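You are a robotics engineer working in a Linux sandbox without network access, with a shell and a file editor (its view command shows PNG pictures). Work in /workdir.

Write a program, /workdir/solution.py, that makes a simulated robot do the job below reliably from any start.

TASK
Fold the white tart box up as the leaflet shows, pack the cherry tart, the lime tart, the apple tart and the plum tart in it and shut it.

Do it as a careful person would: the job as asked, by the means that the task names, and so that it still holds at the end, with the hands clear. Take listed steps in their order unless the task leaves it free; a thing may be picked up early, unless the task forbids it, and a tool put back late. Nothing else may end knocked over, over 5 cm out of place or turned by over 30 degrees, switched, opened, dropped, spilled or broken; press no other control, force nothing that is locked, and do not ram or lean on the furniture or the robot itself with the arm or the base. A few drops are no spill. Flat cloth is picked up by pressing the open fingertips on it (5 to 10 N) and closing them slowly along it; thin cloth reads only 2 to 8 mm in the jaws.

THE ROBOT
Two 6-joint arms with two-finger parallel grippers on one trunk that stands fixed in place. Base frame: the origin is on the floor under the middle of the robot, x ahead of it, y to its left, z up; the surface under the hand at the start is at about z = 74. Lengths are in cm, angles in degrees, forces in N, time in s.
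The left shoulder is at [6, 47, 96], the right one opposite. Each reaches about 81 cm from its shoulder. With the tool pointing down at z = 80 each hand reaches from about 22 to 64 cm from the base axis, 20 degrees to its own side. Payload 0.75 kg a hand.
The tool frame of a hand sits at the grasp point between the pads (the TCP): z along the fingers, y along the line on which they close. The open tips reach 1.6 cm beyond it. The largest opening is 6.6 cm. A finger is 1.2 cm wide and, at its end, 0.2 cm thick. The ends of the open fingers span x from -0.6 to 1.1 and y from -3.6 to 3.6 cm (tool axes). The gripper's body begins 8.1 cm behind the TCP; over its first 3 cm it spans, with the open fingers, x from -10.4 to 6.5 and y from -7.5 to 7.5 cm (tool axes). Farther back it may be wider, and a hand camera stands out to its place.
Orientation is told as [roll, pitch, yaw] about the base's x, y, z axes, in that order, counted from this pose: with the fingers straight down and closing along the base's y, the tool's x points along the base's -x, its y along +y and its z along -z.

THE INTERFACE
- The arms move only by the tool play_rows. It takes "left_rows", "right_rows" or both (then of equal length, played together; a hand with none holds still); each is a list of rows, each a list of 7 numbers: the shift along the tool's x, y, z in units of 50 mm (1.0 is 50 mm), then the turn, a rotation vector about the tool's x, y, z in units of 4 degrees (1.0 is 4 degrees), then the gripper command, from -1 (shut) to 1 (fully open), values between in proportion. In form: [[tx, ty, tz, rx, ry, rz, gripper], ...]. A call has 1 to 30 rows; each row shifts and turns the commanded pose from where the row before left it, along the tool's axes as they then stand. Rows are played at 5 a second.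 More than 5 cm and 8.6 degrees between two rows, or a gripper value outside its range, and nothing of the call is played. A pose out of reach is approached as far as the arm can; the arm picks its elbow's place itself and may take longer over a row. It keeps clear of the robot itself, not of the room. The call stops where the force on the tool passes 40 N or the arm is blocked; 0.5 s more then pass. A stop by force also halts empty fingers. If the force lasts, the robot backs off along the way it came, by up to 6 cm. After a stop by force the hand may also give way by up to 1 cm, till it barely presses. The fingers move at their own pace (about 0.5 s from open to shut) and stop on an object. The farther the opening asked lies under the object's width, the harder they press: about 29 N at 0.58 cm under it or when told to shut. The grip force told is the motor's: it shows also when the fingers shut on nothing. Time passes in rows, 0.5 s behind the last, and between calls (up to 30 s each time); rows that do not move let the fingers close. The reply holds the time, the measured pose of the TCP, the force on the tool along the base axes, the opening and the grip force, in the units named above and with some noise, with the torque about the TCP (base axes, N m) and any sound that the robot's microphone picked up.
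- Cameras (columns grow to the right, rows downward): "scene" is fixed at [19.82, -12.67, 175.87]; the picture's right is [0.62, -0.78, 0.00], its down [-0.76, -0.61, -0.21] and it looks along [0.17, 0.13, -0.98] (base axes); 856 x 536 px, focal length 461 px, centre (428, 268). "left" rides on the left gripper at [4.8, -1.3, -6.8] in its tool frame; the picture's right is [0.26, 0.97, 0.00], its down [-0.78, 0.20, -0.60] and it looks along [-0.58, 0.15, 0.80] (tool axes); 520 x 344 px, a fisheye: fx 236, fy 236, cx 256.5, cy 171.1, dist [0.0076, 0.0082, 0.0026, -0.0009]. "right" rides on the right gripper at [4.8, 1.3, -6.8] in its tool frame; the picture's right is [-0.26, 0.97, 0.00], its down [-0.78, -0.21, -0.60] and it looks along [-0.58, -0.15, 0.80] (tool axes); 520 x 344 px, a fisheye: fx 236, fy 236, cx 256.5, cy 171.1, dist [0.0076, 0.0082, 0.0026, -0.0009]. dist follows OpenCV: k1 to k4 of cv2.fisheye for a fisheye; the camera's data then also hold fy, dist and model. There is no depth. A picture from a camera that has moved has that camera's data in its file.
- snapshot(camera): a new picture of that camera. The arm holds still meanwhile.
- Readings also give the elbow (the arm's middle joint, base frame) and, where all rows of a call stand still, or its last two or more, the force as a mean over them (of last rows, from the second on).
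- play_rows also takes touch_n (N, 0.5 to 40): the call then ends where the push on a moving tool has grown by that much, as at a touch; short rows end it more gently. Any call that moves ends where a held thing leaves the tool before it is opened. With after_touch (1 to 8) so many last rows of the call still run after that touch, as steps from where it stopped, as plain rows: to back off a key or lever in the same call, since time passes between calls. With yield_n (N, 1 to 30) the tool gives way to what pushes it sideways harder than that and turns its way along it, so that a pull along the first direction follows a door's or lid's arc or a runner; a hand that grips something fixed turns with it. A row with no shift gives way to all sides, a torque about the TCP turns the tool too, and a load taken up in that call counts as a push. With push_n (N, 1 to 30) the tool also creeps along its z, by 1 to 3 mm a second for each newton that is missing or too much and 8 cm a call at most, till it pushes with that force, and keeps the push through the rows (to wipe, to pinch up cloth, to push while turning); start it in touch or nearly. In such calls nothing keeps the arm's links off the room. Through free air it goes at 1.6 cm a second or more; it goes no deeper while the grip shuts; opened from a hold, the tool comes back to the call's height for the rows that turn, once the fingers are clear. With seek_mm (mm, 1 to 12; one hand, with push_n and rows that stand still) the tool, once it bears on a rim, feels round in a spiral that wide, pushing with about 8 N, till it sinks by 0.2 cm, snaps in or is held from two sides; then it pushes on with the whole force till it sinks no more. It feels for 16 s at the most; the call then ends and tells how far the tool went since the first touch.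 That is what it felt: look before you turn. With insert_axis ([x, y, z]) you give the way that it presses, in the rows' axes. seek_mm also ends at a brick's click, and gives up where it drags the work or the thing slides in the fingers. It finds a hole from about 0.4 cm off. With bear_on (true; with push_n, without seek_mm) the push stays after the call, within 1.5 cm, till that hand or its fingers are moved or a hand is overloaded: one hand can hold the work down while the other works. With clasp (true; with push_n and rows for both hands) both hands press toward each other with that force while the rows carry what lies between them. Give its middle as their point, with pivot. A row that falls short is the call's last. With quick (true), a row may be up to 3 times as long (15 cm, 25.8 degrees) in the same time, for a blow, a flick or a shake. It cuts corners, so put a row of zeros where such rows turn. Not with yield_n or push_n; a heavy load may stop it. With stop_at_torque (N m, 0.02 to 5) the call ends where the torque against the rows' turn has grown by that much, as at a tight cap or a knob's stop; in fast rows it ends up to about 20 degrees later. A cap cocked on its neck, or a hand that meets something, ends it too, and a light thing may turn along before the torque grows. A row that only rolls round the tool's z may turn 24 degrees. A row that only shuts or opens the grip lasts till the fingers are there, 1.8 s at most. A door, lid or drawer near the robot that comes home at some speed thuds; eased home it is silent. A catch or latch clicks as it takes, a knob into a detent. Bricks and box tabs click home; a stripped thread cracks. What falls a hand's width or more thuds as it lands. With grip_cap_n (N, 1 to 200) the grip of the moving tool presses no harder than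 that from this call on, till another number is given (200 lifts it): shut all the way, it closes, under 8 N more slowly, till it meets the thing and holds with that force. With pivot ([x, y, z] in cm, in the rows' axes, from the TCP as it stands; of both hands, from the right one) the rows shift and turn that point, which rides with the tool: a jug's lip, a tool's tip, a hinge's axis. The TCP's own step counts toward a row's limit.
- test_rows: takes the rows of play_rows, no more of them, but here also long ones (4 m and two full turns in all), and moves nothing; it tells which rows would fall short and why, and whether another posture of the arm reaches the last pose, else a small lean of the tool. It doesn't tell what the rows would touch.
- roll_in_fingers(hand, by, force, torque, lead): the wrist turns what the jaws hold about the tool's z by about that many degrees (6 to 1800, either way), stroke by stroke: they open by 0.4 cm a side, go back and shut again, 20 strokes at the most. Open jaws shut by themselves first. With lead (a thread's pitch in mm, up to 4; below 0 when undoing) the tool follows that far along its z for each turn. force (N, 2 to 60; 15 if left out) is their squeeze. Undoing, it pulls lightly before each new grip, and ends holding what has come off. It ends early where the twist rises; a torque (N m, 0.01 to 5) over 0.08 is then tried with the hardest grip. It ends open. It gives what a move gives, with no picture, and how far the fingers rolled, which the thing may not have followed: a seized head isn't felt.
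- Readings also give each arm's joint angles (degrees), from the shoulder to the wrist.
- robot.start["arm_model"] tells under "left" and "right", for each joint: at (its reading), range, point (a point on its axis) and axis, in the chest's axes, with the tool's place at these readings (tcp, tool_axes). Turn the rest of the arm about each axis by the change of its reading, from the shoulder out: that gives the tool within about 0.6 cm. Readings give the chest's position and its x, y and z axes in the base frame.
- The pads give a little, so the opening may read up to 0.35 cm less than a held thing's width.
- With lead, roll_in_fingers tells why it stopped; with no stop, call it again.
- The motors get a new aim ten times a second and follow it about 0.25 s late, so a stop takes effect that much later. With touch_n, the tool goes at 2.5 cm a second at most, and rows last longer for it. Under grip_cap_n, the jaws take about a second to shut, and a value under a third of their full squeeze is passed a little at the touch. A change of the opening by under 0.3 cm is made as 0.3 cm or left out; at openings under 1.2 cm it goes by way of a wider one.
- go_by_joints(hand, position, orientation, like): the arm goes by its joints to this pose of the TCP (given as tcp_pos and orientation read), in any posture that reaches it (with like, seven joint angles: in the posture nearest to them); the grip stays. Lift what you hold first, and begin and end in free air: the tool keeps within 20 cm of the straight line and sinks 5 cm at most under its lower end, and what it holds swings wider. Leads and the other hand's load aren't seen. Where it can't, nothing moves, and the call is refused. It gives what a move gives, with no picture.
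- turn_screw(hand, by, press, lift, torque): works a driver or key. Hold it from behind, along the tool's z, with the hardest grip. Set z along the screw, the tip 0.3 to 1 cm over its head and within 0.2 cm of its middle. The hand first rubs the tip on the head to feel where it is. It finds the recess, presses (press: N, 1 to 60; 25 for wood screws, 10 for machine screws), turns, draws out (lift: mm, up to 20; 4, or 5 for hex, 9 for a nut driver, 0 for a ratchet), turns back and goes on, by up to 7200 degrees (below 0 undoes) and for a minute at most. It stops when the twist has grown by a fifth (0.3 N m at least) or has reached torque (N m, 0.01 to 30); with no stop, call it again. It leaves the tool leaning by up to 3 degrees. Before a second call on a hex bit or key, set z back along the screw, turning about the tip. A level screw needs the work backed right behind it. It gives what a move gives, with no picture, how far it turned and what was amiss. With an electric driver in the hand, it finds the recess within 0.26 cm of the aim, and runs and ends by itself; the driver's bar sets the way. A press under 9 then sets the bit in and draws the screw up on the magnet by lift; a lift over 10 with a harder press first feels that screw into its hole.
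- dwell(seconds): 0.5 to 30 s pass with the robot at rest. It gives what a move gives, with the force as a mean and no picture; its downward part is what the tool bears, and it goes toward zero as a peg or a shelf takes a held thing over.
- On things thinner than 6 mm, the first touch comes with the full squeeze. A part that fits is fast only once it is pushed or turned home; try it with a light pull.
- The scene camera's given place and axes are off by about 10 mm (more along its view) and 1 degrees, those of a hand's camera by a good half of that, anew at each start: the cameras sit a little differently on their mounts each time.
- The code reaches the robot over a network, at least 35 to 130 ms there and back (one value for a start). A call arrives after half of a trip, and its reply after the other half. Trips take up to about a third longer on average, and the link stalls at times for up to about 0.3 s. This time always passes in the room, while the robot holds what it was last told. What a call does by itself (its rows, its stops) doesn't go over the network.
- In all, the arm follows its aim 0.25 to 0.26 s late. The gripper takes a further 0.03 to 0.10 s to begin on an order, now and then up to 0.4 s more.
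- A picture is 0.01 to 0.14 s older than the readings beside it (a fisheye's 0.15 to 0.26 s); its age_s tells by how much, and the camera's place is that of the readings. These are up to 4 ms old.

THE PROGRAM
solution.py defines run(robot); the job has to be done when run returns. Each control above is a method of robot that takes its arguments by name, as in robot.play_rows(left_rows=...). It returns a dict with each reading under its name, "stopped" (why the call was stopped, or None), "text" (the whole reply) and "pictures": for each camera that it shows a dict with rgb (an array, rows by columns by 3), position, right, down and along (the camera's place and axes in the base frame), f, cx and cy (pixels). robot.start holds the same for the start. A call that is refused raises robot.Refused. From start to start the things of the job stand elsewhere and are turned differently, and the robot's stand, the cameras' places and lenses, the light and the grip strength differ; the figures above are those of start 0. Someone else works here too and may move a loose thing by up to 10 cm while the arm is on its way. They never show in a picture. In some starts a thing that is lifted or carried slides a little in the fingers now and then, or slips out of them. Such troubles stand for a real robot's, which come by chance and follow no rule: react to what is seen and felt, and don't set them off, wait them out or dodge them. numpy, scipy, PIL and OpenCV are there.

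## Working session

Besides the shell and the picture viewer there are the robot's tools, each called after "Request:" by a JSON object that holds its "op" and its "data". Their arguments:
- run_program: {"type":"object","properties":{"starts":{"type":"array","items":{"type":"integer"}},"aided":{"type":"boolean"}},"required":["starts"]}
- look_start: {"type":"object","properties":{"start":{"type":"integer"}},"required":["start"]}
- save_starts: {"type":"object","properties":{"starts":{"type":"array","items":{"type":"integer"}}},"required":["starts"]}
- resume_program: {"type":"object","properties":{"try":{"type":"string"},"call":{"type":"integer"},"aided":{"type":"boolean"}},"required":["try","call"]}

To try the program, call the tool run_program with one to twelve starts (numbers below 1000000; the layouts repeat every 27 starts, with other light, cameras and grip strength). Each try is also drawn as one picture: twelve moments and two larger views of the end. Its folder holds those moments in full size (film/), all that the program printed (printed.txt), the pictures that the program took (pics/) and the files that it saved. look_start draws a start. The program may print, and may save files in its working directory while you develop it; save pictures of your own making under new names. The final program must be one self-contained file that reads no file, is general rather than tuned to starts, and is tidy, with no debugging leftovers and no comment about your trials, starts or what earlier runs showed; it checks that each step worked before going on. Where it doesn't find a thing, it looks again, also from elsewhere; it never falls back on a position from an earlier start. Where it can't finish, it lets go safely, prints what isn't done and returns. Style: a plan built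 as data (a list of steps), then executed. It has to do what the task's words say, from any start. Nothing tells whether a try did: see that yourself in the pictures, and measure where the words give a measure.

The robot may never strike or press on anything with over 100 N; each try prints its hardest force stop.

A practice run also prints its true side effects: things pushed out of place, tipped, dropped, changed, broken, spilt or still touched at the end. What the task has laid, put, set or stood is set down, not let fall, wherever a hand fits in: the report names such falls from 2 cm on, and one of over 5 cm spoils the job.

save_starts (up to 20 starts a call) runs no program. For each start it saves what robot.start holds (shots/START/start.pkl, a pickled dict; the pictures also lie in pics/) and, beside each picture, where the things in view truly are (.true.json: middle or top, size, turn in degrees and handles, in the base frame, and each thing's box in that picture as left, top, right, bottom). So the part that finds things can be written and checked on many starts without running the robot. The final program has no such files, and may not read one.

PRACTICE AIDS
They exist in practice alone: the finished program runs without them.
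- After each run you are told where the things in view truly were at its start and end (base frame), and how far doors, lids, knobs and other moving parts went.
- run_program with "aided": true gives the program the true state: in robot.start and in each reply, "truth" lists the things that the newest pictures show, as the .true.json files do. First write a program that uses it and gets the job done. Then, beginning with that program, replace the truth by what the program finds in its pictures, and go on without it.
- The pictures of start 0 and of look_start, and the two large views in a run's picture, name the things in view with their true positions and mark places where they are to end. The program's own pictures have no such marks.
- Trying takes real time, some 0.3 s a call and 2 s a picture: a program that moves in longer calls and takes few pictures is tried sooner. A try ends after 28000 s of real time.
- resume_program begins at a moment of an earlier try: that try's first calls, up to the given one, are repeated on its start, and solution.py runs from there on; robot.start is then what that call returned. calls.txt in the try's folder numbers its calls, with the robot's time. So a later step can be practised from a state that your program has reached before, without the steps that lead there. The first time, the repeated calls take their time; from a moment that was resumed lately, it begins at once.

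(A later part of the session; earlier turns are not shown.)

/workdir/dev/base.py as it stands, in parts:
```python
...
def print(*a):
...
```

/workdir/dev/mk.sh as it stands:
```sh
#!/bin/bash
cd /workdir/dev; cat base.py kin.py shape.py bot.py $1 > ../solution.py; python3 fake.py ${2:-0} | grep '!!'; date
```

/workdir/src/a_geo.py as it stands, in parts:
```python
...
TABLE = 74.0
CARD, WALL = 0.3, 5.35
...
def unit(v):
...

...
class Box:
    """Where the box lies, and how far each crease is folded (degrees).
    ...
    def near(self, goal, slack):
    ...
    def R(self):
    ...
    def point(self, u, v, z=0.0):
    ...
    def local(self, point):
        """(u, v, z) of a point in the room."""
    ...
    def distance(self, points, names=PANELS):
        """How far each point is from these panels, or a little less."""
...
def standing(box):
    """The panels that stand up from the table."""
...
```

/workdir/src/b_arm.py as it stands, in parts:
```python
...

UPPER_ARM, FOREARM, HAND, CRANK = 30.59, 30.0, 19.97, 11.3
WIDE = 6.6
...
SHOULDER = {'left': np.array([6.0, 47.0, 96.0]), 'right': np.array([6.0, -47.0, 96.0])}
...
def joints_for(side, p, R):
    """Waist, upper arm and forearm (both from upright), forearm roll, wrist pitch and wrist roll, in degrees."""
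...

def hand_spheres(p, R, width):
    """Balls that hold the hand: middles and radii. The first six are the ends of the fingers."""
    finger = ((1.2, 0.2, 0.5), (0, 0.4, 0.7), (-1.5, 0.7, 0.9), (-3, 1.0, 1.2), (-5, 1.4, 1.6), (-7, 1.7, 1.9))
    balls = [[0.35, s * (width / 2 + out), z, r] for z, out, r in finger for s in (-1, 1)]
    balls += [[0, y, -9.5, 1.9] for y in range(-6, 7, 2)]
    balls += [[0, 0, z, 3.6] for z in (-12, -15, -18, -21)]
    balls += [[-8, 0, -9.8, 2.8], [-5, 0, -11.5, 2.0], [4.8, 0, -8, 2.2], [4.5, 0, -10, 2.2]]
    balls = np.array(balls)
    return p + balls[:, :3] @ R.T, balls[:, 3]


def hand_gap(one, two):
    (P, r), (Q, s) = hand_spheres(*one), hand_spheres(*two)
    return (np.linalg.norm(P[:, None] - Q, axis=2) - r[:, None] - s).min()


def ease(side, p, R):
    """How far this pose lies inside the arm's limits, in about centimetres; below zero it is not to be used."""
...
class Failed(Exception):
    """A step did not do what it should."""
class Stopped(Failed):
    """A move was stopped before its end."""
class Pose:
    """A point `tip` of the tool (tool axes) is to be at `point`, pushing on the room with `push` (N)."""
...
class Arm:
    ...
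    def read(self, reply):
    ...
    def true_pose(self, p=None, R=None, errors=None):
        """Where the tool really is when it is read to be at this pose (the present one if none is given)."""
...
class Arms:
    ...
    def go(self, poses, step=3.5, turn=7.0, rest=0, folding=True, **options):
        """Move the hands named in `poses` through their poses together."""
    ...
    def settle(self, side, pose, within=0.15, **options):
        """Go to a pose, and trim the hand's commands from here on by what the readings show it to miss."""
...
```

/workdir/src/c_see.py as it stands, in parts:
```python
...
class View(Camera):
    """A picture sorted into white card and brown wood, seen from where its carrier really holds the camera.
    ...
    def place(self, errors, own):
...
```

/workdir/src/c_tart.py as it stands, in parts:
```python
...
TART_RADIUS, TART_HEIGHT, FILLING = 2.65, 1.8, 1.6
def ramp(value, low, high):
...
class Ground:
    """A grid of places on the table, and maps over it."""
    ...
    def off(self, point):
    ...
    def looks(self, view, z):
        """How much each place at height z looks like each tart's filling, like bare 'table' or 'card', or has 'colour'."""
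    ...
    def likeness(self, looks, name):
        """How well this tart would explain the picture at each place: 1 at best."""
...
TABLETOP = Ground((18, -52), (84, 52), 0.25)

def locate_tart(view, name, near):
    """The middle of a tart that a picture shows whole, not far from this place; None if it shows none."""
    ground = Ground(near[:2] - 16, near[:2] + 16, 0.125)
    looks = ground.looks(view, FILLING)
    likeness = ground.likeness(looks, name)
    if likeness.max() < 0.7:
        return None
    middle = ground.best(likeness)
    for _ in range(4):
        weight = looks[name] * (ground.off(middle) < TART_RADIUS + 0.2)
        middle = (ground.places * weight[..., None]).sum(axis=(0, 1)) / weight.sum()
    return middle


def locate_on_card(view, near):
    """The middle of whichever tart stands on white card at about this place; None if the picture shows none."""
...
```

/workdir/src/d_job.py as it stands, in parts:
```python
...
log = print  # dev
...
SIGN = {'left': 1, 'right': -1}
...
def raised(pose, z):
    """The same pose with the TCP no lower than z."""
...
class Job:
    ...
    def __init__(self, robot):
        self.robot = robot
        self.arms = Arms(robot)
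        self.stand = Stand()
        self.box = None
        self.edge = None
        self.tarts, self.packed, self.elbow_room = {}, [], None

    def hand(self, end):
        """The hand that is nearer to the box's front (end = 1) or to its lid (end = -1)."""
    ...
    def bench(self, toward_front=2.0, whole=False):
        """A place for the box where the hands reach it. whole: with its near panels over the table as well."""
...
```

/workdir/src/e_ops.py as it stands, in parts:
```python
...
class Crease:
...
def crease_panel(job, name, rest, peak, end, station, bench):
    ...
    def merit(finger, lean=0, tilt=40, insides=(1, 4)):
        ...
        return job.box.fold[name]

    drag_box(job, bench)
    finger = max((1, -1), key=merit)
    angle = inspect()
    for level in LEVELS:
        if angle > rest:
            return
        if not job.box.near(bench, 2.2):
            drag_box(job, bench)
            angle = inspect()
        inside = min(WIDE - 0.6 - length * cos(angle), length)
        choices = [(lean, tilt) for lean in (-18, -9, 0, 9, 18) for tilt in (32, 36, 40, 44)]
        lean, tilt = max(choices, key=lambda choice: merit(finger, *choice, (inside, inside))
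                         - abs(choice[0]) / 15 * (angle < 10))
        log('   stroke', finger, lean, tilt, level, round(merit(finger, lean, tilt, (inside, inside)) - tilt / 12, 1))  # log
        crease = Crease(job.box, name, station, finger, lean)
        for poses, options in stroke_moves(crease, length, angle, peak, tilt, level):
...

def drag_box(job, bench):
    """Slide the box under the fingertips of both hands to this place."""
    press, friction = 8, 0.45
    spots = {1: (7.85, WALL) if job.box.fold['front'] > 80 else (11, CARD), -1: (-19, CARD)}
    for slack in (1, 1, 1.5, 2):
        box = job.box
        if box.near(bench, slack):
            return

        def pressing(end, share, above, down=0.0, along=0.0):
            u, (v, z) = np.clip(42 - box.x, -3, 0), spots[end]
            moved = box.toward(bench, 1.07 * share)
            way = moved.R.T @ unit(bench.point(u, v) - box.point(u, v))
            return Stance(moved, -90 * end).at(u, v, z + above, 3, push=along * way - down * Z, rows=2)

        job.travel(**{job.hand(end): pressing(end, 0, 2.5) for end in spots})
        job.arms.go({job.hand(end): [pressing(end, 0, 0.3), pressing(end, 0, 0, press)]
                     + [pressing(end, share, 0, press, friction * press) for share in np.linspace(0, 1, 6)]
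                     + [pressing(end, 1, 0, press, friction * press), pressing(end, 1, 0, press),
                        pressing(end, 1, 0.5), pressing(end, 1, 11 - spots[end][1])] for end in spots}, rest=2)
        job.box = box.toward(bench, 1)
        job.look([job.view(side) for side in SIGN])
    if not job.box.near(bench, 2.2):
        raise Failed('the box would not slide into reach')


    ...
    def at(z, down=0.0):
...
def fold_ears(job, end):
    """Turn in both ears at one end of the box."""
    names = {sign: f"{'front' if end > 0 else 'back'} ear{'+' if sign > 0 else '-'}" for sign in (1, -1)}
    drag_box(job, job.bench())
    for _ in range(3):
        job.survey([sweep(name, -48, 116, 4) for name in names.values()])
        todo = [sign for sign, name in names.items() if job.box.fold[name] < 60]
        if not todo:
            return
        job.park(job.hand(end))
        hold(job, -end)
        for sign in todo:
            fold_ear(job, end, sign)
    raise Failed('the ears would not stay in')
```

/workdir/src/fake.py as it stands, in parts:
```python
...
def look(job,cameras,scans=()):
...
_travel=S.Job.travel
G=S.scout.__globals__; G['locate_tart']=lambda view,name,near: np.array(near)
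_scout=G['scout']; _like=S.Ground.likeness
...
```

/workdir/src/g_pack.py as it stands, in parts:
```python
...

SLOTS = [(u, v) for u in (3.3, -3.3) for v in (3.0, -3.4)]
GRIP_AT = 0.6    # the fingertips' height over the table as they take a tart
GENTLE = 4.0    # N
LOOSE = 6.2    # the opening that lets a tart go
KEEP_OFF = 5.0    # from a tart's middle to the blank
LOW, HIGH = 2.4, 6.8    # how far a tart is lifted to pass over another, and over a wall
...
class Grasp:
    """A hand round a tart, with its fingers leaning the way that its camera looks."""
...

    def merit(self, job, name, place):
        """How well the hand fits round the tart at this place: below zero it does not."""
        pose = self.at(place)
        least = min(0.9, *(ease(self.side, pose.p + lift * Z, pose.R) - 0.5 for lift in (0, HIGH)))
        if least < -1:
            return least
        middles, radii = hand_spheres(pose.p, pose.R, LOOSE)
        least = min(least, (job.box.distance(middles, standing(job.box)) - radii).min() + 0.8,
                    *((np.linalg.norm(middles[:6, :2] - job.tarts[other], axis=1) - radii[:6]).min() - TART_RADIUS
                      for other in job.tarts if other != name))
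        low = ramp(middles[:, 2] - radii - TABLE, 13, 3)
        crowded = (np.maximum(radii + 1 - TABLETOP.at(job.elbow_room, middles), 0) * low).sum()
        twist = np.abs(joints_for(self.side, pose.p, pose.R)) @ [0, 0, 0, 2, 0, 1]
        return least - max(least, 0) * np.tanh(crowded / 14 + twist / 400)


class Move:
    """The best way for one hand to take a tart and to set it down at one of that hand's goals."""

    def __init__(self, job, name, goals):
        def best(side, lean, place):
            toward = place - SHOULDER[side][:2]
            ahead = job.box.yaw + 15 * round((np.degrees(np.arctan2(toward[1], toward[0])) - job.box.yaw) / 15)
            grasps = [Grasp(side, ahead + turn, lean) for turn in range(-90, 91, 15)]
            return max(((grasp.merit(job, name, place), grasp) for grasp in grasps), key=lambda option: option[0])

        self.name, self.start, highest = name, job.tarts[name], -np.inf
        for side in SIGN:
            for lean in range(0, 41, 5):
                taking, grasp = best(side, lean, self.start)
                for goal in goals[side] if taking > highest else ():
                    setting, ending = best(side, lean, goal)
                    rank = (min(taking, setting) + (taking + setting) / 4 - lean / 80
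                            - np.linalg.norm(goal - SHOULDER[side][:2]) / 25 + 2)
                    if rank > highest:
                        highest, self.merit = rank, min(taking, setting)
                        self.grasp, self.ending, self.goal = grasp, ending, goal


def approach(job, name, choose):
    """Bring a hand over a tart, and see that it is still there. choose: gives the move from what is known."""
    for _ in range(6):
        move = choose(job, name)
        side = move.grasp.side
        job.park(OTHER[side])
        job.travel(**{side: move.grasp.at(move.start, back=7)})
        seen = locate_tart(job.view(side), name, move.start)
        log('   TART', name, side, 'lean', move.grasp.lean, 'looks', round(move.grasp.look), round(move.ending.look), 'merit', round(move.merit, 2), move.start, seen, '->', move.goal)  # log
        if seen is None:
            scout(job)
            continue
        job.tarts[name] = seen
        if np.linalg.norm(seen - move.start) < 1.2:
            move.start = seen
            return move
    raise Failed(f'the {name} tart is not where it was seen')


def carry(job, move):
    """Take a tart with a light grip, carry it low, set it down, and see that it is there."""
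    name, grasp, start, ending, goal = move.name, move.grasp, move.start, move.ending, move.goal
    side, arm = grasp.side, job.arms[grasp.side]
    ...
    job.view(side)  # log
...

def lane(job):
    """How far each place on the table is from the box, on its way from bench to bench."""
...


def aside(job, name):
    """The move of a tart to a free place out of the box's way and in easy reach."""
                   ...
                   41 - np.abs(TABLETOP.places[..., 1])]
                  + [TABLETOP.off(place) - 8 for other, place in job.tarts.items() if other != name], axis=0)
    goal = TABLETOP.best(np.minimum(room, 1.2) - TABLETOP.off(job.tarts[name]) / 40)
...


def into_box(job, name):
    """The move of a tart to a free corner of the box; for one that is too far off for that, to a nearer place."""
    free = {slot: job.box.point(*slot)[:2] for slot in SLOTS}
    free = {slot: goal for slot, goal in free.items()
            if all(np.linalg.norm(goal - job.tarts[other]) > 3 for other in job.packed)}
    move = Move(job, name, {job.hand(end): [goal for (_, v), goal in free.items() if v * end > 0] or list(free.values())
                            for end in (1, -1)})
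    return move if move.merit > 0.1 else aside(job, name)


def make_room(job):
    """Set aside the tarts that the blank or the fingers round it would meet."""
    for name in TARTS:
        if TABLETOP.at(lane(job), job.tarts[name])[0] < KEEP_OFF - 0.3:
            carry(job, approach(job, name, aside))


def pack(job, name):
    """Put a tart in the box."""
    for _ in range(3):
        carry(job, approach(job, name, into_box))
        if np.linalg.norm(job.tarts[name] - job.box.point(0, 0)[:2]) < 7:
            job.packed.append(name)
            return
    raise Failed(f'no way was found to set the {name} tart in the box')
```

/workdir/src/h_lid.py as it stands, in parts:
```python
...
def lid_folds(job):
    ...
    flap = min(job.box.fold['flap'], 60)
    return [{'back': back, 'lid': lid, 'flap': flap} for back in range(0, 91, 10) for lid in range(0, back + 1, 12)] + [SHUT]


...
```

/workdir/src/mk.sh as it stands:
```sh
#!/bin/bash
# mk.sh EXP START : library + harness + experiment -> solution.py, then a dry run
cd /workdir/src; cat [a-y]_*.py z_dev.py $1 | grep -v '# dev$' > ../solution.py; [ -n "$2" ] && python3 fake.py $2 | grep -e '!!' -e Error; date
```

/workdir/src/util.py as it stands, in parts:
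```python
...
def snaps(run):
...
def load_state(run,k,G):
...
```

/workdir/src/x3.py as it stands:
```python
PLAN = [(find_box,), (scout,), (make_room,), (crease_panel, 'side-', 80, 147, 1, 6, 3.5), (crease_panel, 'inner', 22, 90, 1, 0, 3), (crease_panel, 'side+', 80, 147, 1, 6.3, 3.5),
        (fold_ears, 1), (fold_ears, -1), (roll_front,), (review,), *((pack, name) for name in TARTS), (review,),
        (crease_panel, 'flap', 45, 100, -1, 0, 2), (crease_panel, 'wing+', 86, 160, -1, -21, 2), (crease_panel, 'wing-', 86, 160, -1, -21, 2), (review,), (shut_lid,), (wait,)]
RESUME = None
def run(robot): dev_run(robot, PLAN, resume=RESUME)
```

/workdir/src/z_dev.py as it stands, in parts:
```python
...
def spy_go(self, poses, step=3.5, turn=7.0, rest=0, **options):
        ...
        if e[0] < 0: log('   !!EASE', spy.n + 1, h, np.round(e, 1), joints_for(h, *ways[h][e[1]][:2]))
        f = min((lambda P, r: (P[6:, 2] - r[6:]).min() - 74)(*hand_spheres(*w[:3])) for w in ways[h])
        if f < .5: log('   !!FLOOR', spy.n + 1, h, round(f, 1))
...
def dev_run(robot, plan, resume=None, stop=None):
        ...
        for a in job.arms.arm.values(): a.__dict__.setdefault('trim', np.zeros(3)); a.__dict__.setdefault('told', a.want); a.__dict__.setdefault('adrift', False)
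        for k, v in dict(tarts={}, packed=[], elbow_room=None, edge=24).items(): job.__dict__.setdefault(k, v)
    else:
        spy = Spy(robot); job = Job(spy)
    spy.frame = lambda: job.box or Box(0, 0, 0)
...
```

View /tmp/m.png

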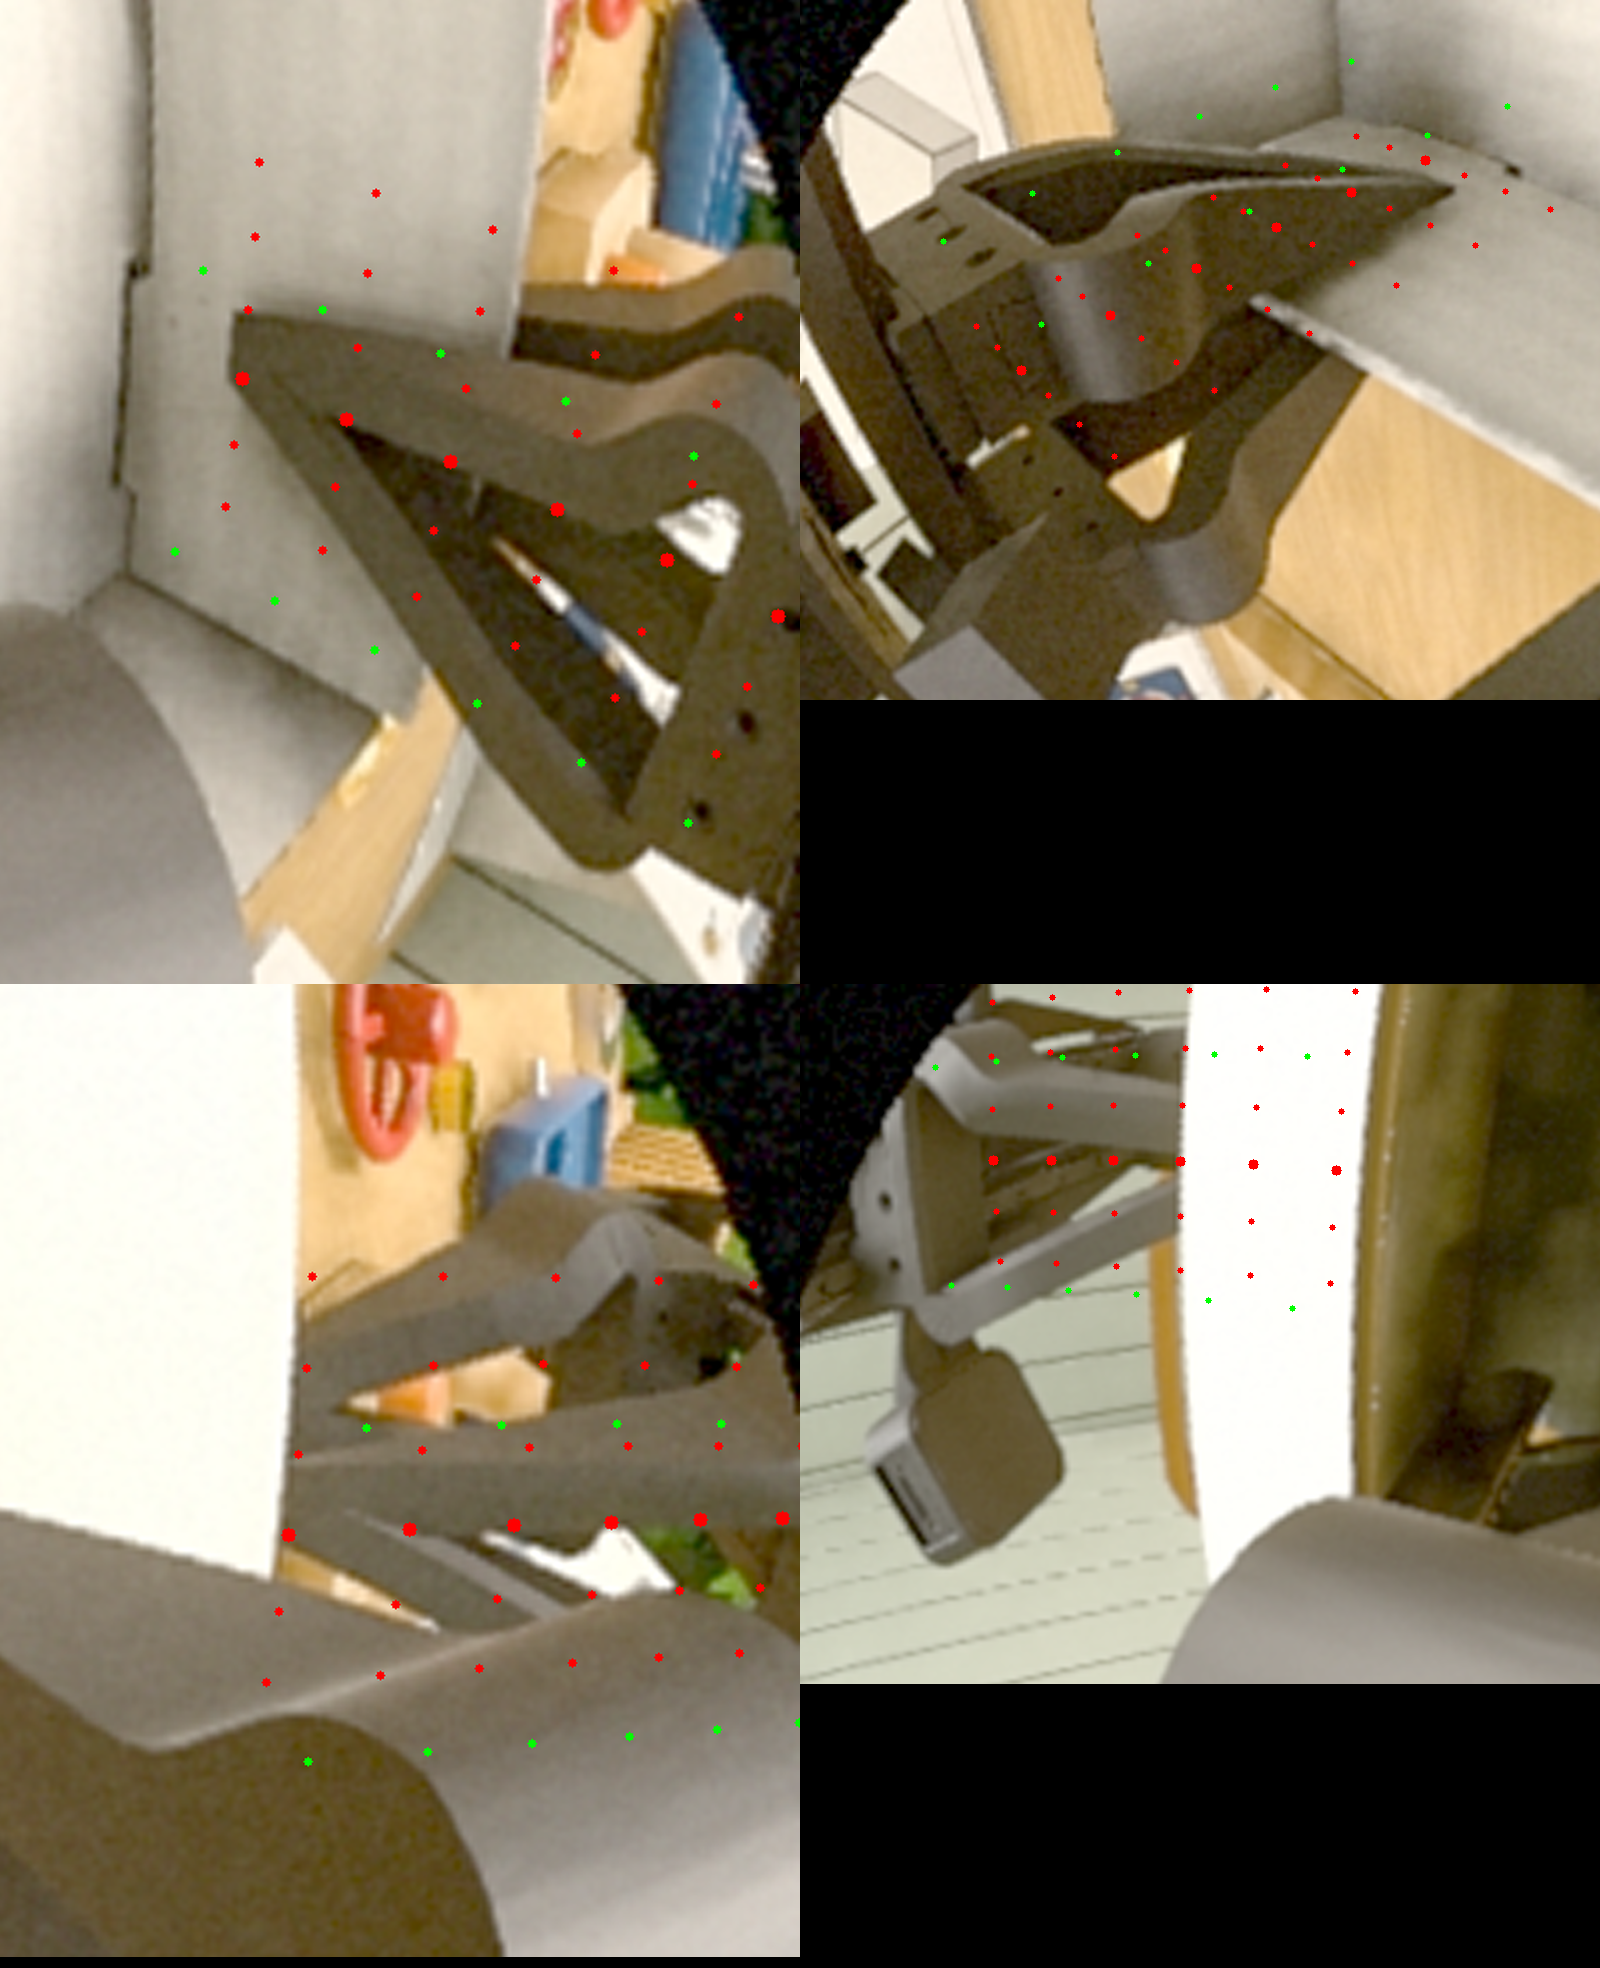

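```bash
cd /workdir/src && cp b_arm.py old/b_arm_059.py && cp g_pack.py old/g_pack_059.py && python3 - <<'E'
import re
s=open('b_arm.py').read()
a=s.index('def hand_spheres'); b=s.index('def hand_gap')
s=s[:a]+'''def finger_balls():
    """Balls that fill a finger, a flat wedge: x, how far out from the pad, z and radius."""
    balls = []
    for z, low, high, thick in ((1.3, -0.1, 1.1, 0.3), (0.4, -0.6, 1.3, 0.5), (-0.7, -1.1, 1.5, 0.8), (-1.9, -1.7, 1.8, 1.1),
                                (-3.1, -2.3, 2.1, 1.4), (-4.5, -3, 3, 1.7), (-6.4, -3, 3, 2.2)):
        balls += [(x, thick / 2, z, thick / 2 + 0.1) for x in np.linspace(low + thick / 2, high - thick / 2, 3)]
    return np.array(balls)


FINGER = finger_balls()
BODY = np.array([[0, y, -9.5, 1.9] for y in range(-6, 7, 2)] + [[0, 0, z, 3.6] for z in (-12, -15, -18, -21)]
                + [[-8, 0, -9.8, 2.8], [-5, 0, -11.5, 2.0], [4.8, 0, -8, 2.2], [4.5, 0, -10, 2.2]])


def hand_spheres(p, R, width):
    """Balls that fill the hand: middles and radii."""
    finger = FINGER + [0, width / 2, 0, 0]
    balls = np.vstack([finger, finger * [1, -1, 1, 1], BODY])
    return p + balls[:, :3] @ R.T, balls[:, 3]


'''+s[b:]
s=s.replace('UPPER_ARM, FOREARM, HAND, CRANK = 30.59, 30.0, 19.97, 11.3','UPPER_ARM, FOREARM, HAND = 30.59, 30.0, 19.97')
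open('b_arm.py','w').write(s)
s=open('z_dev.py').read()
s=s.replace('(P[6:, 2] - r[6:]).min() - 74','(P[42:, 2] - r[42:]).min() - 74')
s=s.replace("job.__dict__.setdefault(k, v)\n    else:","job.__dict__.setdefault(k, v)\n        if isinstance(job.packed, list): job.packed = {n: job.box.local(np.r_[job.tarts.pop(n), 74])[:2] for n in job.packed}\n    else:")
open('z_dev.py','w').write(s)
s=open('d_job.py').read()
s=s.replace("self.tarts, self.packed, self.elbow_room = {}, [], None","""self.tarts = {}    # where the loose tarts stand on the table
        self.packed = {}    # (u, v) of those in the box
        self.elbow_room = None    # how far each place on the table is from anything in the way""")
open('d_job.py','w').write(s)
E
cat > t36.py <<'E'
from h_lid import *
from util import *
job=load_state('059',10,globals())
S={n:(c,r) for n,c,r in snaps('059')}
for name,ns in (('cherry',(284,288)),('lime',(301,303)),('apple',(316,319)),('plum',(332,334))):
    for n in ns:
        c,r=S[n]
        for a in job.arms.arm.values(): a.read(r)
        v=View(r['pictures'][c],job.arms[c]); near=job.tarts[name]
        g=Ground(near-16,near+16,.125); L=g.likeness(g.looks(v,FILLING),name).max()
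        print(name,n,locate_tart(v,name,near),round(L,2),[t['centre'] for t in r['truth'] if t['name']==name+' tart'])
E
python3 t36.py
```

```text
cherry 284 [42.18 29.09] 0.98 [[42.4, 29.4, 74.9]]
cherry 288 [42.23 29.1 ] 0.96 [[42.4, 29.4, 74.9]]
lime 301 [ 43.86 -40.04] 1.0 [[43.8, -39.7, 74.9]]
lime 303 [ 43.74 -40.05] 0.98 [[43.8, -39.7, 74.9]]
apple 316 [60.22 24.1 ] 0.87 [[60.5, 24.3, 74.9]]
apple 319 None 0.68 [[60.5, 24.3, 74.9]]
plum 332 [ 53.92 -40.34] 0.95 [[54.1, -40.0, 74.9]]
plum 334 [ 53.86 -40.21] 0.98 [[54.1, -40.0, 74.9]]
```

```bash
cd /workdir/src && python3 - <<'E'
s=open('c_tart.py').read()
s=s.replace('def locate_tart(view, name, near):','def locate_tart(view, name, near, least=0.7):').replace('if likeness.max() < 0.7:','if likeness.max() < least:')
open('c_tart.py','w').write(s)
s=open('g_pack.py').read()
s=s.replace("SLOTS = [(u, v) for u in (3.3, -3.3) for v in (3.0, -3.4)]","SLOTS = [(u, v) for u in (3.35, -3.35) for v in (3.1, -3.4)]")
s=s.replace("LOOSE = 6.2 ","LOOSE = 5.8 ")
a=s.index('    def merit(self, job, name, place):'); b=s.index('def approach')
s=s[:a]+'''    def merit(self, job, name, place):
        """How well the hand fits round the tart at this place: below zero it does not."""
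        pose = self.at(place)
        least = min(0.9, *(ease(self.side, pose.p + lift * Z, pose.R) - 0.5 for lift in (0, HIGH)))
        if least < -1:
            return least
        middles, radii = hand_spheres(pose.p, pose.R, LOOSE)
        least = min(least, (job.box.distance(middles, standing(job.box)) - radii).min() + 0.5,
                    (job.box.distance(middles, ('back ear+', 'back ear-')) - radii).min() - 0.4 if standing(job.box) else 1)
        for other in other_tarts(job, name):
            apart = np.maximum(np.linalg.norm(middles[:, :2] - other, axis=1) - TART_RADIUS, middles[:, 2] - TABLE - TART_HEIGHT)
            least = min(least, (apart - radii).min() + 0.1)
        low = ramp(middles[:, 2] - radii - TABLE, 13, 3) * radii
        crowded = (np.maximum(radii + 1 - TABLETOP.at(job.elbow_room, middles), 0) * low).sum()
        twist = np.abs(joints_for(self.side, pose.p, pose.R)) @ [0, 0, 0, 2, 0, 1]
        return least - max(least, 0) * np.tanh(crowded / 28 + twist / 600)


def other_tarts(job, name):
    return ([place for other, place in job.tarts.items() if other != name]
            + [job.box.point(*slot)[:2] for slot in job.packed.values()])


def best_grasp(job, name, side, lean, place):
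    """The merit of the best grasp at this place, and that grasp."""
    toward = place - SHOULDER[side][:2]
    ahead = job.box.yaw + 15 * round((np.degrees(np.arctan2(toward[1], toward[0])) - job.box.yaw) / 15)
    grasps = [Grasp(side, ahead + turn, lean) for turn in range(-90, 91, 15)]
    return max(((grasp.merit(job, name, place), grasp) for grasp in grasps), key=lambda option: option[0])


class Move:
    """The best way for one hand to take a tart and to set it down at one of that hand's goals."""

    def __init__(self, job, name, goals):
        self.name, self.start, highest = name, job.tarts[name], -np.inf
        for side in SIGN:
            for lean in range(0, 41, 5):
                taking, grasp = best_grasp(job, name, side, lean, self.start)
                for goal in goals[side] if taking > highest else ():
                    setting, ending = best_grasp(job, name, side, lean, goal)
                    rank = (min(taking, setting) + (taking + setting) / 4 - lean / 80
                            - np.linalg.norm(goal - SHOULDER[side][:2]) / 25 + 2)
                    if rank > highest:
                        highest, self.merit = rank, min(taking, setting)
                        self.grasp, self.ending, self.goal = grasp, ending, goal


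'''+s[b:]
a=s.index('def carry'); b=s.index('def lane')
s=s[:a]+'''def in_box(job, place):
    return np.abs(job.box.local(np.r_[place, TABLE])[:2]).max() < 6


def holds_tart(arm):
    return 3.8 < arm.opening < 5.7


def take(job, move):
    """Close the hand lightly on a tart."""
    grasp, side = move.grasp, move.grasp.side
    job.arms.settle(side, grasp.at(move.start, back=2.2), step=2)
    seen = locate_tart(job.view(side), move.name, move.start, least=0.45)
    if seen is None or np.linalg.norm(seen - move.start) > 0.7:
        raise Stopped(f'the {move.name} tart is not under the hand')
    job.arms.go({side: [grasp.at(move.start)]}, step=0.8, rest=1)
    job.arms.go({side: [grasp.at(move.start, width=0, rows=8)]}, grip_cap_n=GENTLE)
    if not holds_tart(job.arms[side]):
        raise Stopped(f'the {move.name} tart is not in the jaws')


def bring(job, move):
    """Carry the tart over its goal, as low as can be. A goal in the box follows the box as it is then seen."""
    grasp, start, ending, goal, side = move.grasp, move.start, move.ending, move.goal, move.grasp.side
    line = np.linspace(start, goal, 25)
    walled = job.box.distance(np.c_[line, np.full(25, TABLE + 3)], standing(job.box)) < 7
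    rise = line[max(walled.argmax() - 1, 0)] if walled.any() else goal
    top, turned = HIGH if walled.any() else LOW, grasp if walled[0] else ending
    job.arms.go({side: [grasp.at(start, LOW, 0, rows=3), turned.at(rise, LOW, 0), turned.at(rise, top, 0),
                        ending.at(goal, top, 0)]}, step=2, turn=6, rest=2, folding=False)
    if in_box(job, goal):
        slot = job.box.local(np.r_[goal, TABLE])
        job.look([job.view(hand) for hand in SIGN])
        move.goal = job.box.point(*slot)[:2]
        merit, move.ending = best_grasp(job, move.name, side, grasp.lean, move.goal)
        log('   ENDING', round(merit, 2), round(move.ending.look), move.goal)  # log
        if merit < -0.1:
            raise Stopped('the box has been moved out of reach')
        job.arms.go({side: [move.ending.at(move.goal, top, 0)]}, step=2, turn=6, folding=False)


def set_down(job, move):
    """Lower the tart till it stands, and draw the fingers off it."""
    ending, goal, side = move.ending, move.goal, move.ending.side
    lift = CARD * (int(in_box(job, goal)) - int(in_box(job, move.start)))
    job.arms.settle(side, ending.at(goal, LOW, 0), step=1.2, folding=False)
    job.arms.go({side: [ending.at(goal, lift - 0.1, 0)]}, step=0.6, rest=1, folding=False)
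    job.arms.go({side: [ending.at(goal, lift, LOOSE, rows=4)]})
    job.arms.go({side: [ending.at(goal, 0, LOOSE, 2.2), ending.at(goal, 3, LOOSE, 4), ending.at(goal, 3, WIDE, 6)]},
                step=1.5, rest=2, grip_cap_n=200)


def carry(job, move):
    """Move a tart and see that it is at its goal; where the way is barred, put it back."""
    name, arm = move.name, job.arms[move.grasp.side]
    take(job, move)
    try:
        try:
            bring(job, move)
        except Stopped:
            if not holds_tart(arm):
                raise
            move.ending, move.goal = move.grasp, move.start
            job.arms.go({arm.side: [raised(Pose(*arm.want, (0, 0, 0), 0), TABLE + HIGH + 2), move.ending.at(move.goal, HIGH, 0)]},
                        step=2, turn=6, folding=False)
        set_down(job, move)
    finally:
        p, R = arm.true_pose()
        job.tarts[name] = move.goal if arm.width > 0 else p[:2]
    view = job.view(arm.side)
    seen = locate_on_card(view, move.goal) if in_box(job, move.goal) else locate_tart(view, name, move.goal)
    log('   SET', name, move.goal, seen)  # log
    if seen is None or np.linalg.norm(seen - move.goal) > 1.5:
        raise Stopped(f'the {name} tart is not where it was set down')
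    job.tarts[name] = seen


'''+s[b:]
a=s.index('def into_box'); b=s.index('def make_room')
s=s[:a]+'''def into_box(job, name):
    """The move of a tart to a free corner of the box; for one that is too far off for that, to a nearer place."""
    free = {}
    for slot in np.array(SLOTS):
        away = [slot - taken for taken in job.packed.values()]
        if all(np.linalg.norm(way) > 3 for way in away):
            clear = slot + sum(unit(way) * max(6.3 - np.linalg.norm(way), 0) for way in away)
            free[tuple(slot)] = job.box.point(*clear)[:2]
    move = Move(job, name, {job.hand(end): [goal for (_, v), goal in free.items() if v * end > 0] or list(free.values())
                            for end in (1, -1)})
    return move if move.merit > 0.1 else aside(job, name)


'''+s[b:]
a=s.index('def pack')
s=s[:a]+'''def pack(job, name):
    """Put a tart in the box."""
    for _ in range(4):
        drag_box(job, job.bench(), slack=2)
        carry(job, approach(job, name, into_box))
        if in_box(job, job.tarts[name]):
            job.packed[name] = job.box.local(np.r_[job.tarts.pop(name), TABLE])[:2]
            return
    raise Failed(f'no way was found to set the {name} tart in the box')
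'''
s=s.replace("+ [TABLETOP.off(place) - 8 for other, place in job.tarts.items() if other != name], axis=0)","+ [TABLETOP.off(place) - 8 for place in other_tarts(job, name)], axis=0)")
open('g_pack.py','w').write(s)
s=open('e_ops.py').read()
s=s.replace('def drag_box(job, bench):','def drag_box(job, bench, slack=1):').replace("""    for slack in (1, 1, 1.5, 2):
        box = job.box
        if box.near(bench, slack):""","""    for more in (0, 0, 0.5, 1):
        box = job.box
        if box.near(bench, slack + more):""").replace("if not job.box.near(bench, 2.2):\n        raise Failed('the box would","if not job.box.near(bench, slack + 1.2):\n        raise Failed('the box would")
open('e_ops.py','w').write(s)
E
cat > t22.py <<'E'
from g_pack import *
from util import *
import types
fold={'front':90,'rim':90,'inner':90,'side+':89,'side-':89,**{f'{e} ear{s}':92 for e in('front','back') for s in '+-'}}
for bx,by in ((39.5,2.5),(41.5,2.5),(40.3,1)):
  box=Box(bx,by,0,fold); print(bx,by)
  for side in SIGN:
    for slot in SLOTS:
        job=types.SimpleNamespace(box=box,elbow_room=np.full(TABLETOP.places.shape[:2],30,np.float32),tarts={},packed={str(s):s for s in SLOTS if s!=slot})
        row=[]
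        for lean in range(0,41,5):
            m,g=best_grasp(job,'x',side,lean,box.point(*slot)[:2])
            row.append('%5.2f/%4d'%(m,g.look))
        print(side[0],slot,*row)
E
python3 t22.py; python3 t31.py
```

```text
39.5 2.5
l (3.35, 3.1)  0.62/-120  0.59/ -90  0.54/ -90  0.48/  45  0.38/  45  0.28/  45  0.21/  45  0.15/  45  0.10/  45
l (3.35, -3.4) -2.24/  45 -0.28/ -60  0.55/ -90  0.54/ -60  0.47/ -90  0.45/ -90  0.42/ -90  0.20/ -90 -0.07/ -30
l (-3.35, 3.1)  0.70/ -45  0.61/ -60  0.55/ -90  0.48/ -90  0.22/ -90  0.07/   0  0.03/  30 -0.02/  15 -0.07/  15
l (-3.35, -3.4)  0.42/-105  0.61/ -90  0.56/ -90  0.49/ -90  0.47/ -90  0.45/ -90  0.41/ -90  0.19/ -90  0.10/-135
r (3.35, 3.1) -5.47/ 150 -4.04/  60 -3.49/ 105 -0.40/  60  0.48/  45  0.37/  45  0.27/  45  0.19/  45  0.12/  45
r (3.35, -3.4) -0.37/ 135  0.54/  90  0.44/ 105  0.33/ 105  0.10/ 105 -0.07/ -30  0.05/ -30  0.04/ -30 -0.17/ -15
r (-3.35, 3.1) -3.44/ -30 -0.46/  60  0.57/  45  0.50/  90  0.48/  90  0.29/ 105  0.18/ 105  0.06/ 120 -0.06/ 120
r (-3.35, -3.4)  0.61/  90  0.57/  75  0.48/  75  0.37/  75  0.11/  75 -0.19/ -30  0.02/ -30 -0.18/ -30 -0.23/ -15
41.5 2.5
l (3.35, 3.1)  0.62/-120  0.59/ -90  0.54/ -90  0.48/  45  0.38/  45  0.29/  45  0.21/  45  0.10/  45 -0.07/  15
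l (3.35, -3.4) -3.44/  45 -1.66/ -45  0.28/ -60  0.54/ -60  0.47/ -90  0.45/ -90  0.42/ -90  0.20/ -90 -0.07/ -30
l (-3.35, 3.1)  0.70/ -45  0.61/ -60  0.55/ -90  0.48/ -90  0.22/ -90  0.08/   0  0.03/  30 -0.02/  15 -0.07/  15
l (-3.35, -3.4)  0.42/-105  0.60/ -90  0.56/ -90  0.49/ -90  0.47/ -90  0.45/ -90  0.41/ -90  0.20/ -90  0.10/-135
r (3.35, 3.1) -6.62/ 150 -5.21/  60 -3.49/  45 -2.22/  60  0.21/  60  0.37/  45  0.27/  45  0.19/  45  0.13/  45
r (3.35, -3.4) -1.80/ -45 -0.15/  60  0.21/ 105  0.33/ 105  0.10/ 105 -0.19/ 105 -0.30/ -15 -0.23/ -15 -0.17/ -15
r (-3.35, 3.1) -3.44/ 150 -1.56/  60  0.35/  60  0.50/  90  0.48/  90  0.29/ 105  0.18/ 105  0.06/ 120 -0.06/ 120
r (-3.35, -3.4)  0.61/  90  0.57/  75  0.48/  75  0.37/  75  0.11/  75 -0.19/ -30  0.02/ -30 -0.18/ -30 -0.23/ -15
40.3 1
l (3.35, 3.1)  0.62/-120  0.59/ -90  0.55/ -90  0.48/  45  0.38/  45  0.29/  45  0.17/  15  0.07/   0 -0.07/  15
l (3.35, -3.4) -3.44/-150 -3.44/ -60 -0.14/ -60  0.54/ -60  0.48/ -90  0.45/ -90  0.43/ -90  0.21/ -90 -0.07/ -30
l (-3.35, 3.1)  0.70/ -45  0.61/ -60  0.55/ -90  0.48/ -90  0.22/ -90  0.08/   0  0.03/  30 -0.02/  15 -0.07/  15
l (-3.35, -3.4)  0.16/-120  0.61/ -90  0.56/ -90  0.49/ -90  0.48/ -90  0.45/ -90  0.42/ -90  0.20/ -90  0.10/-135
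r (3.35, 3.1) -4.72/ 150 -3.44/  60 -1.69/  60  0.32/  60  0.48/  90  0.37/  45  0.27/  45  0.19/  45  0.06/  45
r (3.35, -3.4)  0.18/ 120  0.54/  90  0.44/ 105  0.33/ 105  0.10/ 105 -0.07/ -30  0.05/ -30  0.06/ -30 -0.07/ -30
r (-3.35, 3.1) -1.04/ 150  0.42/  60  0.58/  45  0.50/  90  0.48/  90  0.29/ 135  0.21/ 135  0.15/ 135  0.04/ 135
r (-3.35, -3.4)  0.61/  90  0.57/  75  0.48/  75  0.36/  75  0.11/  75 -0.19/ -30  0.02/ -30 -0.18/ -30 -0.23/ -15
4.6 {'inner': 0.52, 'side+': 4.0, 'side-': 0.63, 'back ear+': 4.38, 'back ear-': 4.85}
6.2 {'inner': 0.28, 'side+': 4.0, 'side-': 0.51, 'back ear+': 4.38, 'back ear-': 4.7}
4.6 {'inner': 3.84, 'side+': 4.01, 'side-': 0.62, 'back ear+': 1.58, 'back ear-': -0.01}
6.2 {'inner': 3.84, 'side+': 4.01, 'side-': 0.63, 'back ear+': 1.03, 'back ear-': 0.54}
4.6 {'inner': 0.38, 'side+': 0.53, 'side-': 5.18, 'back ear+': 5.01, 'back ear-': 5.11}
6.2 {'inner': 0.39, 'side+': -0.03, 'side-': 5.18, 'back ear+': 4.56, 'back ear-': 4.57}
4.6 {'inner': 4.55, 'side+': 0.78, 'side-': 4.94, 'back ear+': -0.56, 'back ear-': 2.76}
6.2 {'inner': 4.55, 'side+': 0.21, 'side-': 4.94, 'back ear+': -0.79, 'back ear-': 3.33}
```

```bash
cd /workdir/src && python3 - <<'E'
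s=open('b_arm.py').read()
a=s.index('    for z, low, high, thick in'); b=s.index('    return np.array(balls)')
s=s[:a]+'''    for z in (1.3, 0.4, -0.7, -1.9, -3.1, -4.5, -6.4):
        low, high, half = max(0.49 * z - 0.75, -3), min(1.65 - 0.35 * z, 3.2), 0.3 - 0.12 * z
        balls += [(x, half, z, half + 0.12) for x in np.linspace(low + half, high - half, 3)]
'''+s[b:]
open('b_arm.py','w').write(s)
E
python3 t22.py | head -18; python3 t31.py
```

```text
39.5 2.5
l (3.35, 3.1)  0.58/ -90  0.57/ -90  0.50/ -90  0.41/ -90  0.25/  30  0.14/  15  0.07/   0  0.07/   0 -0.04/  15
l (3.35, -3.4) -2.24/  45 -0.28/ -60  0.51/ -90  0.49/ -90  0.47/ -90  0.45/ -90  0.42/ -90  0.20/ -90 -0.09/ -75
l (-3.35, 3.1)  0.59/ -90  0.58/ -90  0.51/ -90  0.41/ -90  0.08/   0  0.07/   0 -0.17/  15 -0.15/  15 -0.28/-120
l (-3.35, -3.4)  0.46/-105  0.59/ -90  0.52/ -90  0.49/ -90  0.47/ -90  0.44/ -90  0.41/ -90  0.19/ -90 -0.09/-105
r (3.35, 3.1) -5.47/ 150 -4.04/  60 -3.49/ 105 -0.40/  60  0.31/  60  0.18/  60  0.12/  75  0.07/   0 -0.04/  15
r (3.35, -3.4) -0.46/ 120  0.41/ 105  0.32/ 105  0.24/ 105  0.03/ 105 -0.05/ -30  0.02/ -30 -0.15/ -30 -0.15/ -15
r (-3.35, 3.1) -3.44/ -30 -0.46/  60  0.52/  90  0.50/  90  0.48/  90  0.15/ 105  0.11/ 105 -0.15/  15 -0.19/ 120
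r (-3.35, -3.4)  0.59/  90  0.44/  75  0.35/  75  0.27/  75  0.04/  75 -0.21/ -30 -0.42/ -15 -0.25/ -30 -0.33/ -15
41.5 2.5
l (3.35, 3.1)  0.58/ -90  0.57/ -90  0.50/ -90  0.41/ -90  0.25/  30  0.14/  15  0.07/   0  0.07/   0 -0.04/  15
l (3.35, -3.4) -3.44/  45 -1.66/ -45  0.28/ -60  0.49/ -90  0.47/ -90  0.45/ -90  0.42/ -90  0.20/ -90 -0.09/ -75
l (-3.35, 3.1)  0.59/ -90  0.58/ -90  0.51/ -90  0.41/ -90  0.08/   0  0.08/   0 -0.17/  15 -0.15/  15 -0.24/  45
l (-3.35, -3.4)  0.45/-105  0.59/ -90  0.51/ -90  0.49/ -90  0.47/ -90  0.45/ -90  0.41/ -90  0.20/ -90 -0.09/-105
r (3.35, 3.1) -6.62/ 150 -5.21/  60 -3.49/  45 -2.22/  60  0.21/  60  0.18/  60  0.12/  75 -0.05/  15 -0.04/  15
r (3.35, -3.4) -1.80/ -45 -0.27/  75  0.21/ 105  0.24/ 105  0.03/ 105 -0.29/ 105 -0.27/ -15 -0.21/ -15 -0.15/ -15
r (-3.35, 3.1) -3.44/ 150 -1.56/  60  0.22/  45  0.50/  90  0.48/  90  0.15/ 105  0.11/ 105 -0.15/  15 -0.19/ 120
r (-3.35, -3.4)  0.59/  90  0.44/  75  0.35/  75  0.27/  75  0.04/  75 -0.21/ -30 -0.42/ -15 -0.25/ -30 -0.33/ -15
4.6 {'inner': 0.41, 'side+': 4.0, 'side-': 0.62, 'back ear+': 4.38, 'back ear-': 4.85}
6.2 {'inner': -0.16, 'side+': 4.0, 'side-': 0.07, 'back ear+': 4.38, 'back ear-': 4.71}
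4.6 {'inner': 3.84, 'side+': 4.01, 'side-': 0.61, 'back ear+': 1.6, 'back ear-': -0.41}
6.2 {'inner': 3.84, 'side+': 4.01, 'side-': 0.36, 'back ear+': 1.06, 'back ear-': 0.13}
4.6 {'inner': 0.35, 'side+': 0.56, 'side-': 5.18, 'back ear+': 5.01, 'back ear-': 5.13}
6.2 {'inner': 0.09, 'side+': -0.0, 'side-': 5.18, 'back ear+': 4.58, 'back ear-': 4.59}
4.6 {'inner': 4.55, 'side+': 0.81, 'side-': 4.94, 'back ear+': -0.62, 'back ear-': 2.6}
6.2 {'inner': 4.55, 'side+': 0.24, 'side-': 4.94, 'back ear+': -0.65, 'back ear-': 3.18}
```

```bash
cd /workdir/src && python3 - <<'E'
s=open('g_pack.py').read()
s=s.replace("        middles, radii = hand_spheres(pose.p, pose.R, LOOSE)\n","        middles, radii = map(np.concatenate, zip(*(hand_spheres(pose.p, pose.R, width) for width in (HELD, LOOSE))))\n")
s=s.replace("LOOSE = 5.8    # the opening that lets a tart go","HELD, LOOSE = 4.5, 5.8    # the openings that hold a tart and that let it go")
s=s.replace("crowded / 28","crowded / 56")
open('g_pack.py','w').write(s)
s=open('e_ops.py').read()
s=s.replace("if job.box.fold[name] < 60]","if job.box.fold[name] < (60 if end > 0 else 82)]")
open('e_ops.py','w').write(s)
s=open('h_lid.py').read()
s=s.replace("for lid in range(0, back + 1, 12)]","for lid in range(0, min(back + 25, 85), 12)]")
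s=s.replace("drag_box(job, job.bench())","drag_box(job, job.bench(3.5))")
open('h_lid.py','w').write(s)
s=open('fake.py').read()
s=s.replace("G['locate_tart']=lambda view,name,near: np.array(near)","G['locate_tart']=lambda view,name,near,least=0: np.array(near); G['locate_on_card']=lambda view,near: np.array(near)")
open('fake.py','w').write(s)
E
./mk.sh x3.py; for n in 0 15; do (python3 fake.py $n > /tmp/f$n.txt 2>&1 &) ; done; sleep 100; for n in 0 15; do grep -e '!!' -e Error -e FAILED -e RETRY -e 'TART ' -e ENDING -e stroke -e ASIDE /tmp/f$n.txt | cut -c1-170; echo; done
```

```text
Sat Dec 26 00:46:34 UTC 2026
   ASIDE lime [ 62.25 -23.  ] -0.1
   TART lime right lean 10 looks 94 19 merit 0.3 [ 33.5 -30.5] [ 33.5 -30.5] -> [ 62.25 -23.  ]
   stroke 1 0 36 -2.3 1.5
   stroke 1 -18 44 -1.8 0.9
   stroke 1 -9 36 -2.8 1.3
   stroke 1 0 44 -2.3 1.5
   stroke -1 9 44 -2.3 1.4
   stroke -1 9 44 -1.8 1.4
   stroke -1 0 36 -2.8 1.6
   TART cherry left lean 0 looks -60 -90 merit 0.8 [44. 38.] [44. 38.] -> [42.95  5.1 ]
   ENDING 0.8 -90 [42.95  5.1 ]
   ASIDE lime [ 58.5 -21. ] 1.2
   TART lime right lean 15 looks 30 30 merit 0.88 [ 62.25 -23.  ] [ 62.25 -23.  ] -> [ 58.5 -21. ]
   TART lime right lean 5 looks 15 90 merit 0.29 [ 58.5 -21. ] [ 58.5 -21. ] -> [36.25 -1.4 ]
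   ENDING 0.29 90 [36.25 -1.4 ]
   TART apple left lean 0 looks 15 -90 merit 0.13 [30.5 34.5] [30.5 34.5] -> [36.25  5.1 ]
   ENDING 0.13 -90 [36.25  5.1 ]
   TART plum right lean 5 looks 30 90 merit 0.32 [ 58.75 -30.25] [ 58.75 -30.25] -> [42.95 -1.4 ]
   ENDING 0.38 90 [42.95 -1.4 ]
   stroke 1 0 44 -2.3 1.5
   stroke 1 0 44 -1.8 1.5
   stroke 1 0 44 -2.3 1.8
   stroke 1 0 44 -1.8 1.8
   stroke 1 0 44 -2.8 1.8
   stroke -1 0 44 -2.3 1.2
   stroke -1 0 32 -1.8 1.8
   stroke -1 0 32 -2.8 1.5
!! sim time 747.2000000000005

   ASIDE cherry [57.5 32.5] 0.5
   TART cherry left lean 0 looks -54 -54 merit 0.3 [39.  33.5] [39.  33.5] -> [57.5 32.5]
   stroke -1 0 32 -2.3 1.7
   stroke -1 9 36 -1.8 1.3
   stroke -1 9 32 -2.8 1.4
   stroke -1 0 40 -2.3 1.2
   stroke 1 -9 44 -2.3 0.9
   stroke 1 -9 44 -1.8 1.4
   stroke 1 0 44 -2.8 0.9
   TART cherry left lean 0 looks -45 -90 merit 0.59 [57.5 32.5] [57.5 32.5] -> [37.65  1.4 ]
   ENDING 0.83 -90 [37.65  1.4 ]
   TART lime right lean 0 looks 75 90 merit 0.48 [ 40.75 -38.25] [ 40.75 -38.25] -> [37.65 -5.1 ]
   ENDING 0.82 90 [37.65 -5.1 ]
   TART apple left lean 25 looks -15 30 merit 0.13 [67.75 30.25] [67.75 30.25] -> [44.35  1.4 ]
   ENDING 0.13 30 [44.35  1.4 ]
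   TART plum right lean 0 looks 60 90 merit 0.58 [ 53.5 -34.5] [ 53.5 -34.5] -> [44.35 -5.1 ]
   ENDING 0.58 90 [44.35 -5.1 ]
   stroke 1 0 44 -2.3 1.8
   stroke 1 0 44 -1.8 1.8
   stroke -1 0 44 -2.3 1.8
   stroke -1 0 44 -1.8 1.8
   stroke -1 0 44 -2.8 1.8
   stroke 1 0 44 -2.3 1.2
   stroke 1 0 32 -1.8 1.8
   stroke 1 0 32 -2.8 1.5
!! sim time 726.2000000000003
```

```bash
cd /workdir/src && python3 - <<'E'
s=open('g_pack.py').read()
s=s.replace("highest, self.merit = rank, min(taking, setting)","highest, self.merit = rank, setting if taking > 0 else taking")
s=s.replace("def into_box(job, name):","def into_box(job, name, least):").replace("return move if move.merit > 0.1 else aside(job, name)","return move if move.merit > least else aside(job, name)")
s=s.replace("def approach(job, name, choose):","def approach(job, name, choose, *arguments):").replace("move = choose(job, name)","move = choose(job, name, *arguments)")
s=s.replace("""    for _ in range(4):
        drag_box(job, job.bench(), slack=2)
        carry(job, approach(job, name, into_box))""","""    for least in (0.22, 0.15, 0.05, 0):
        drag_box(job, job.bench(), slack=2)
        carry(job, approach(job, name, into_box, least))""")
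open('g_pack.py','w').write(s)
E
./mk.sh x3.py 16
```

```text
!! sim time 706.8000000000003
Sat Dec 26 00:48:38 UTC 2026
```

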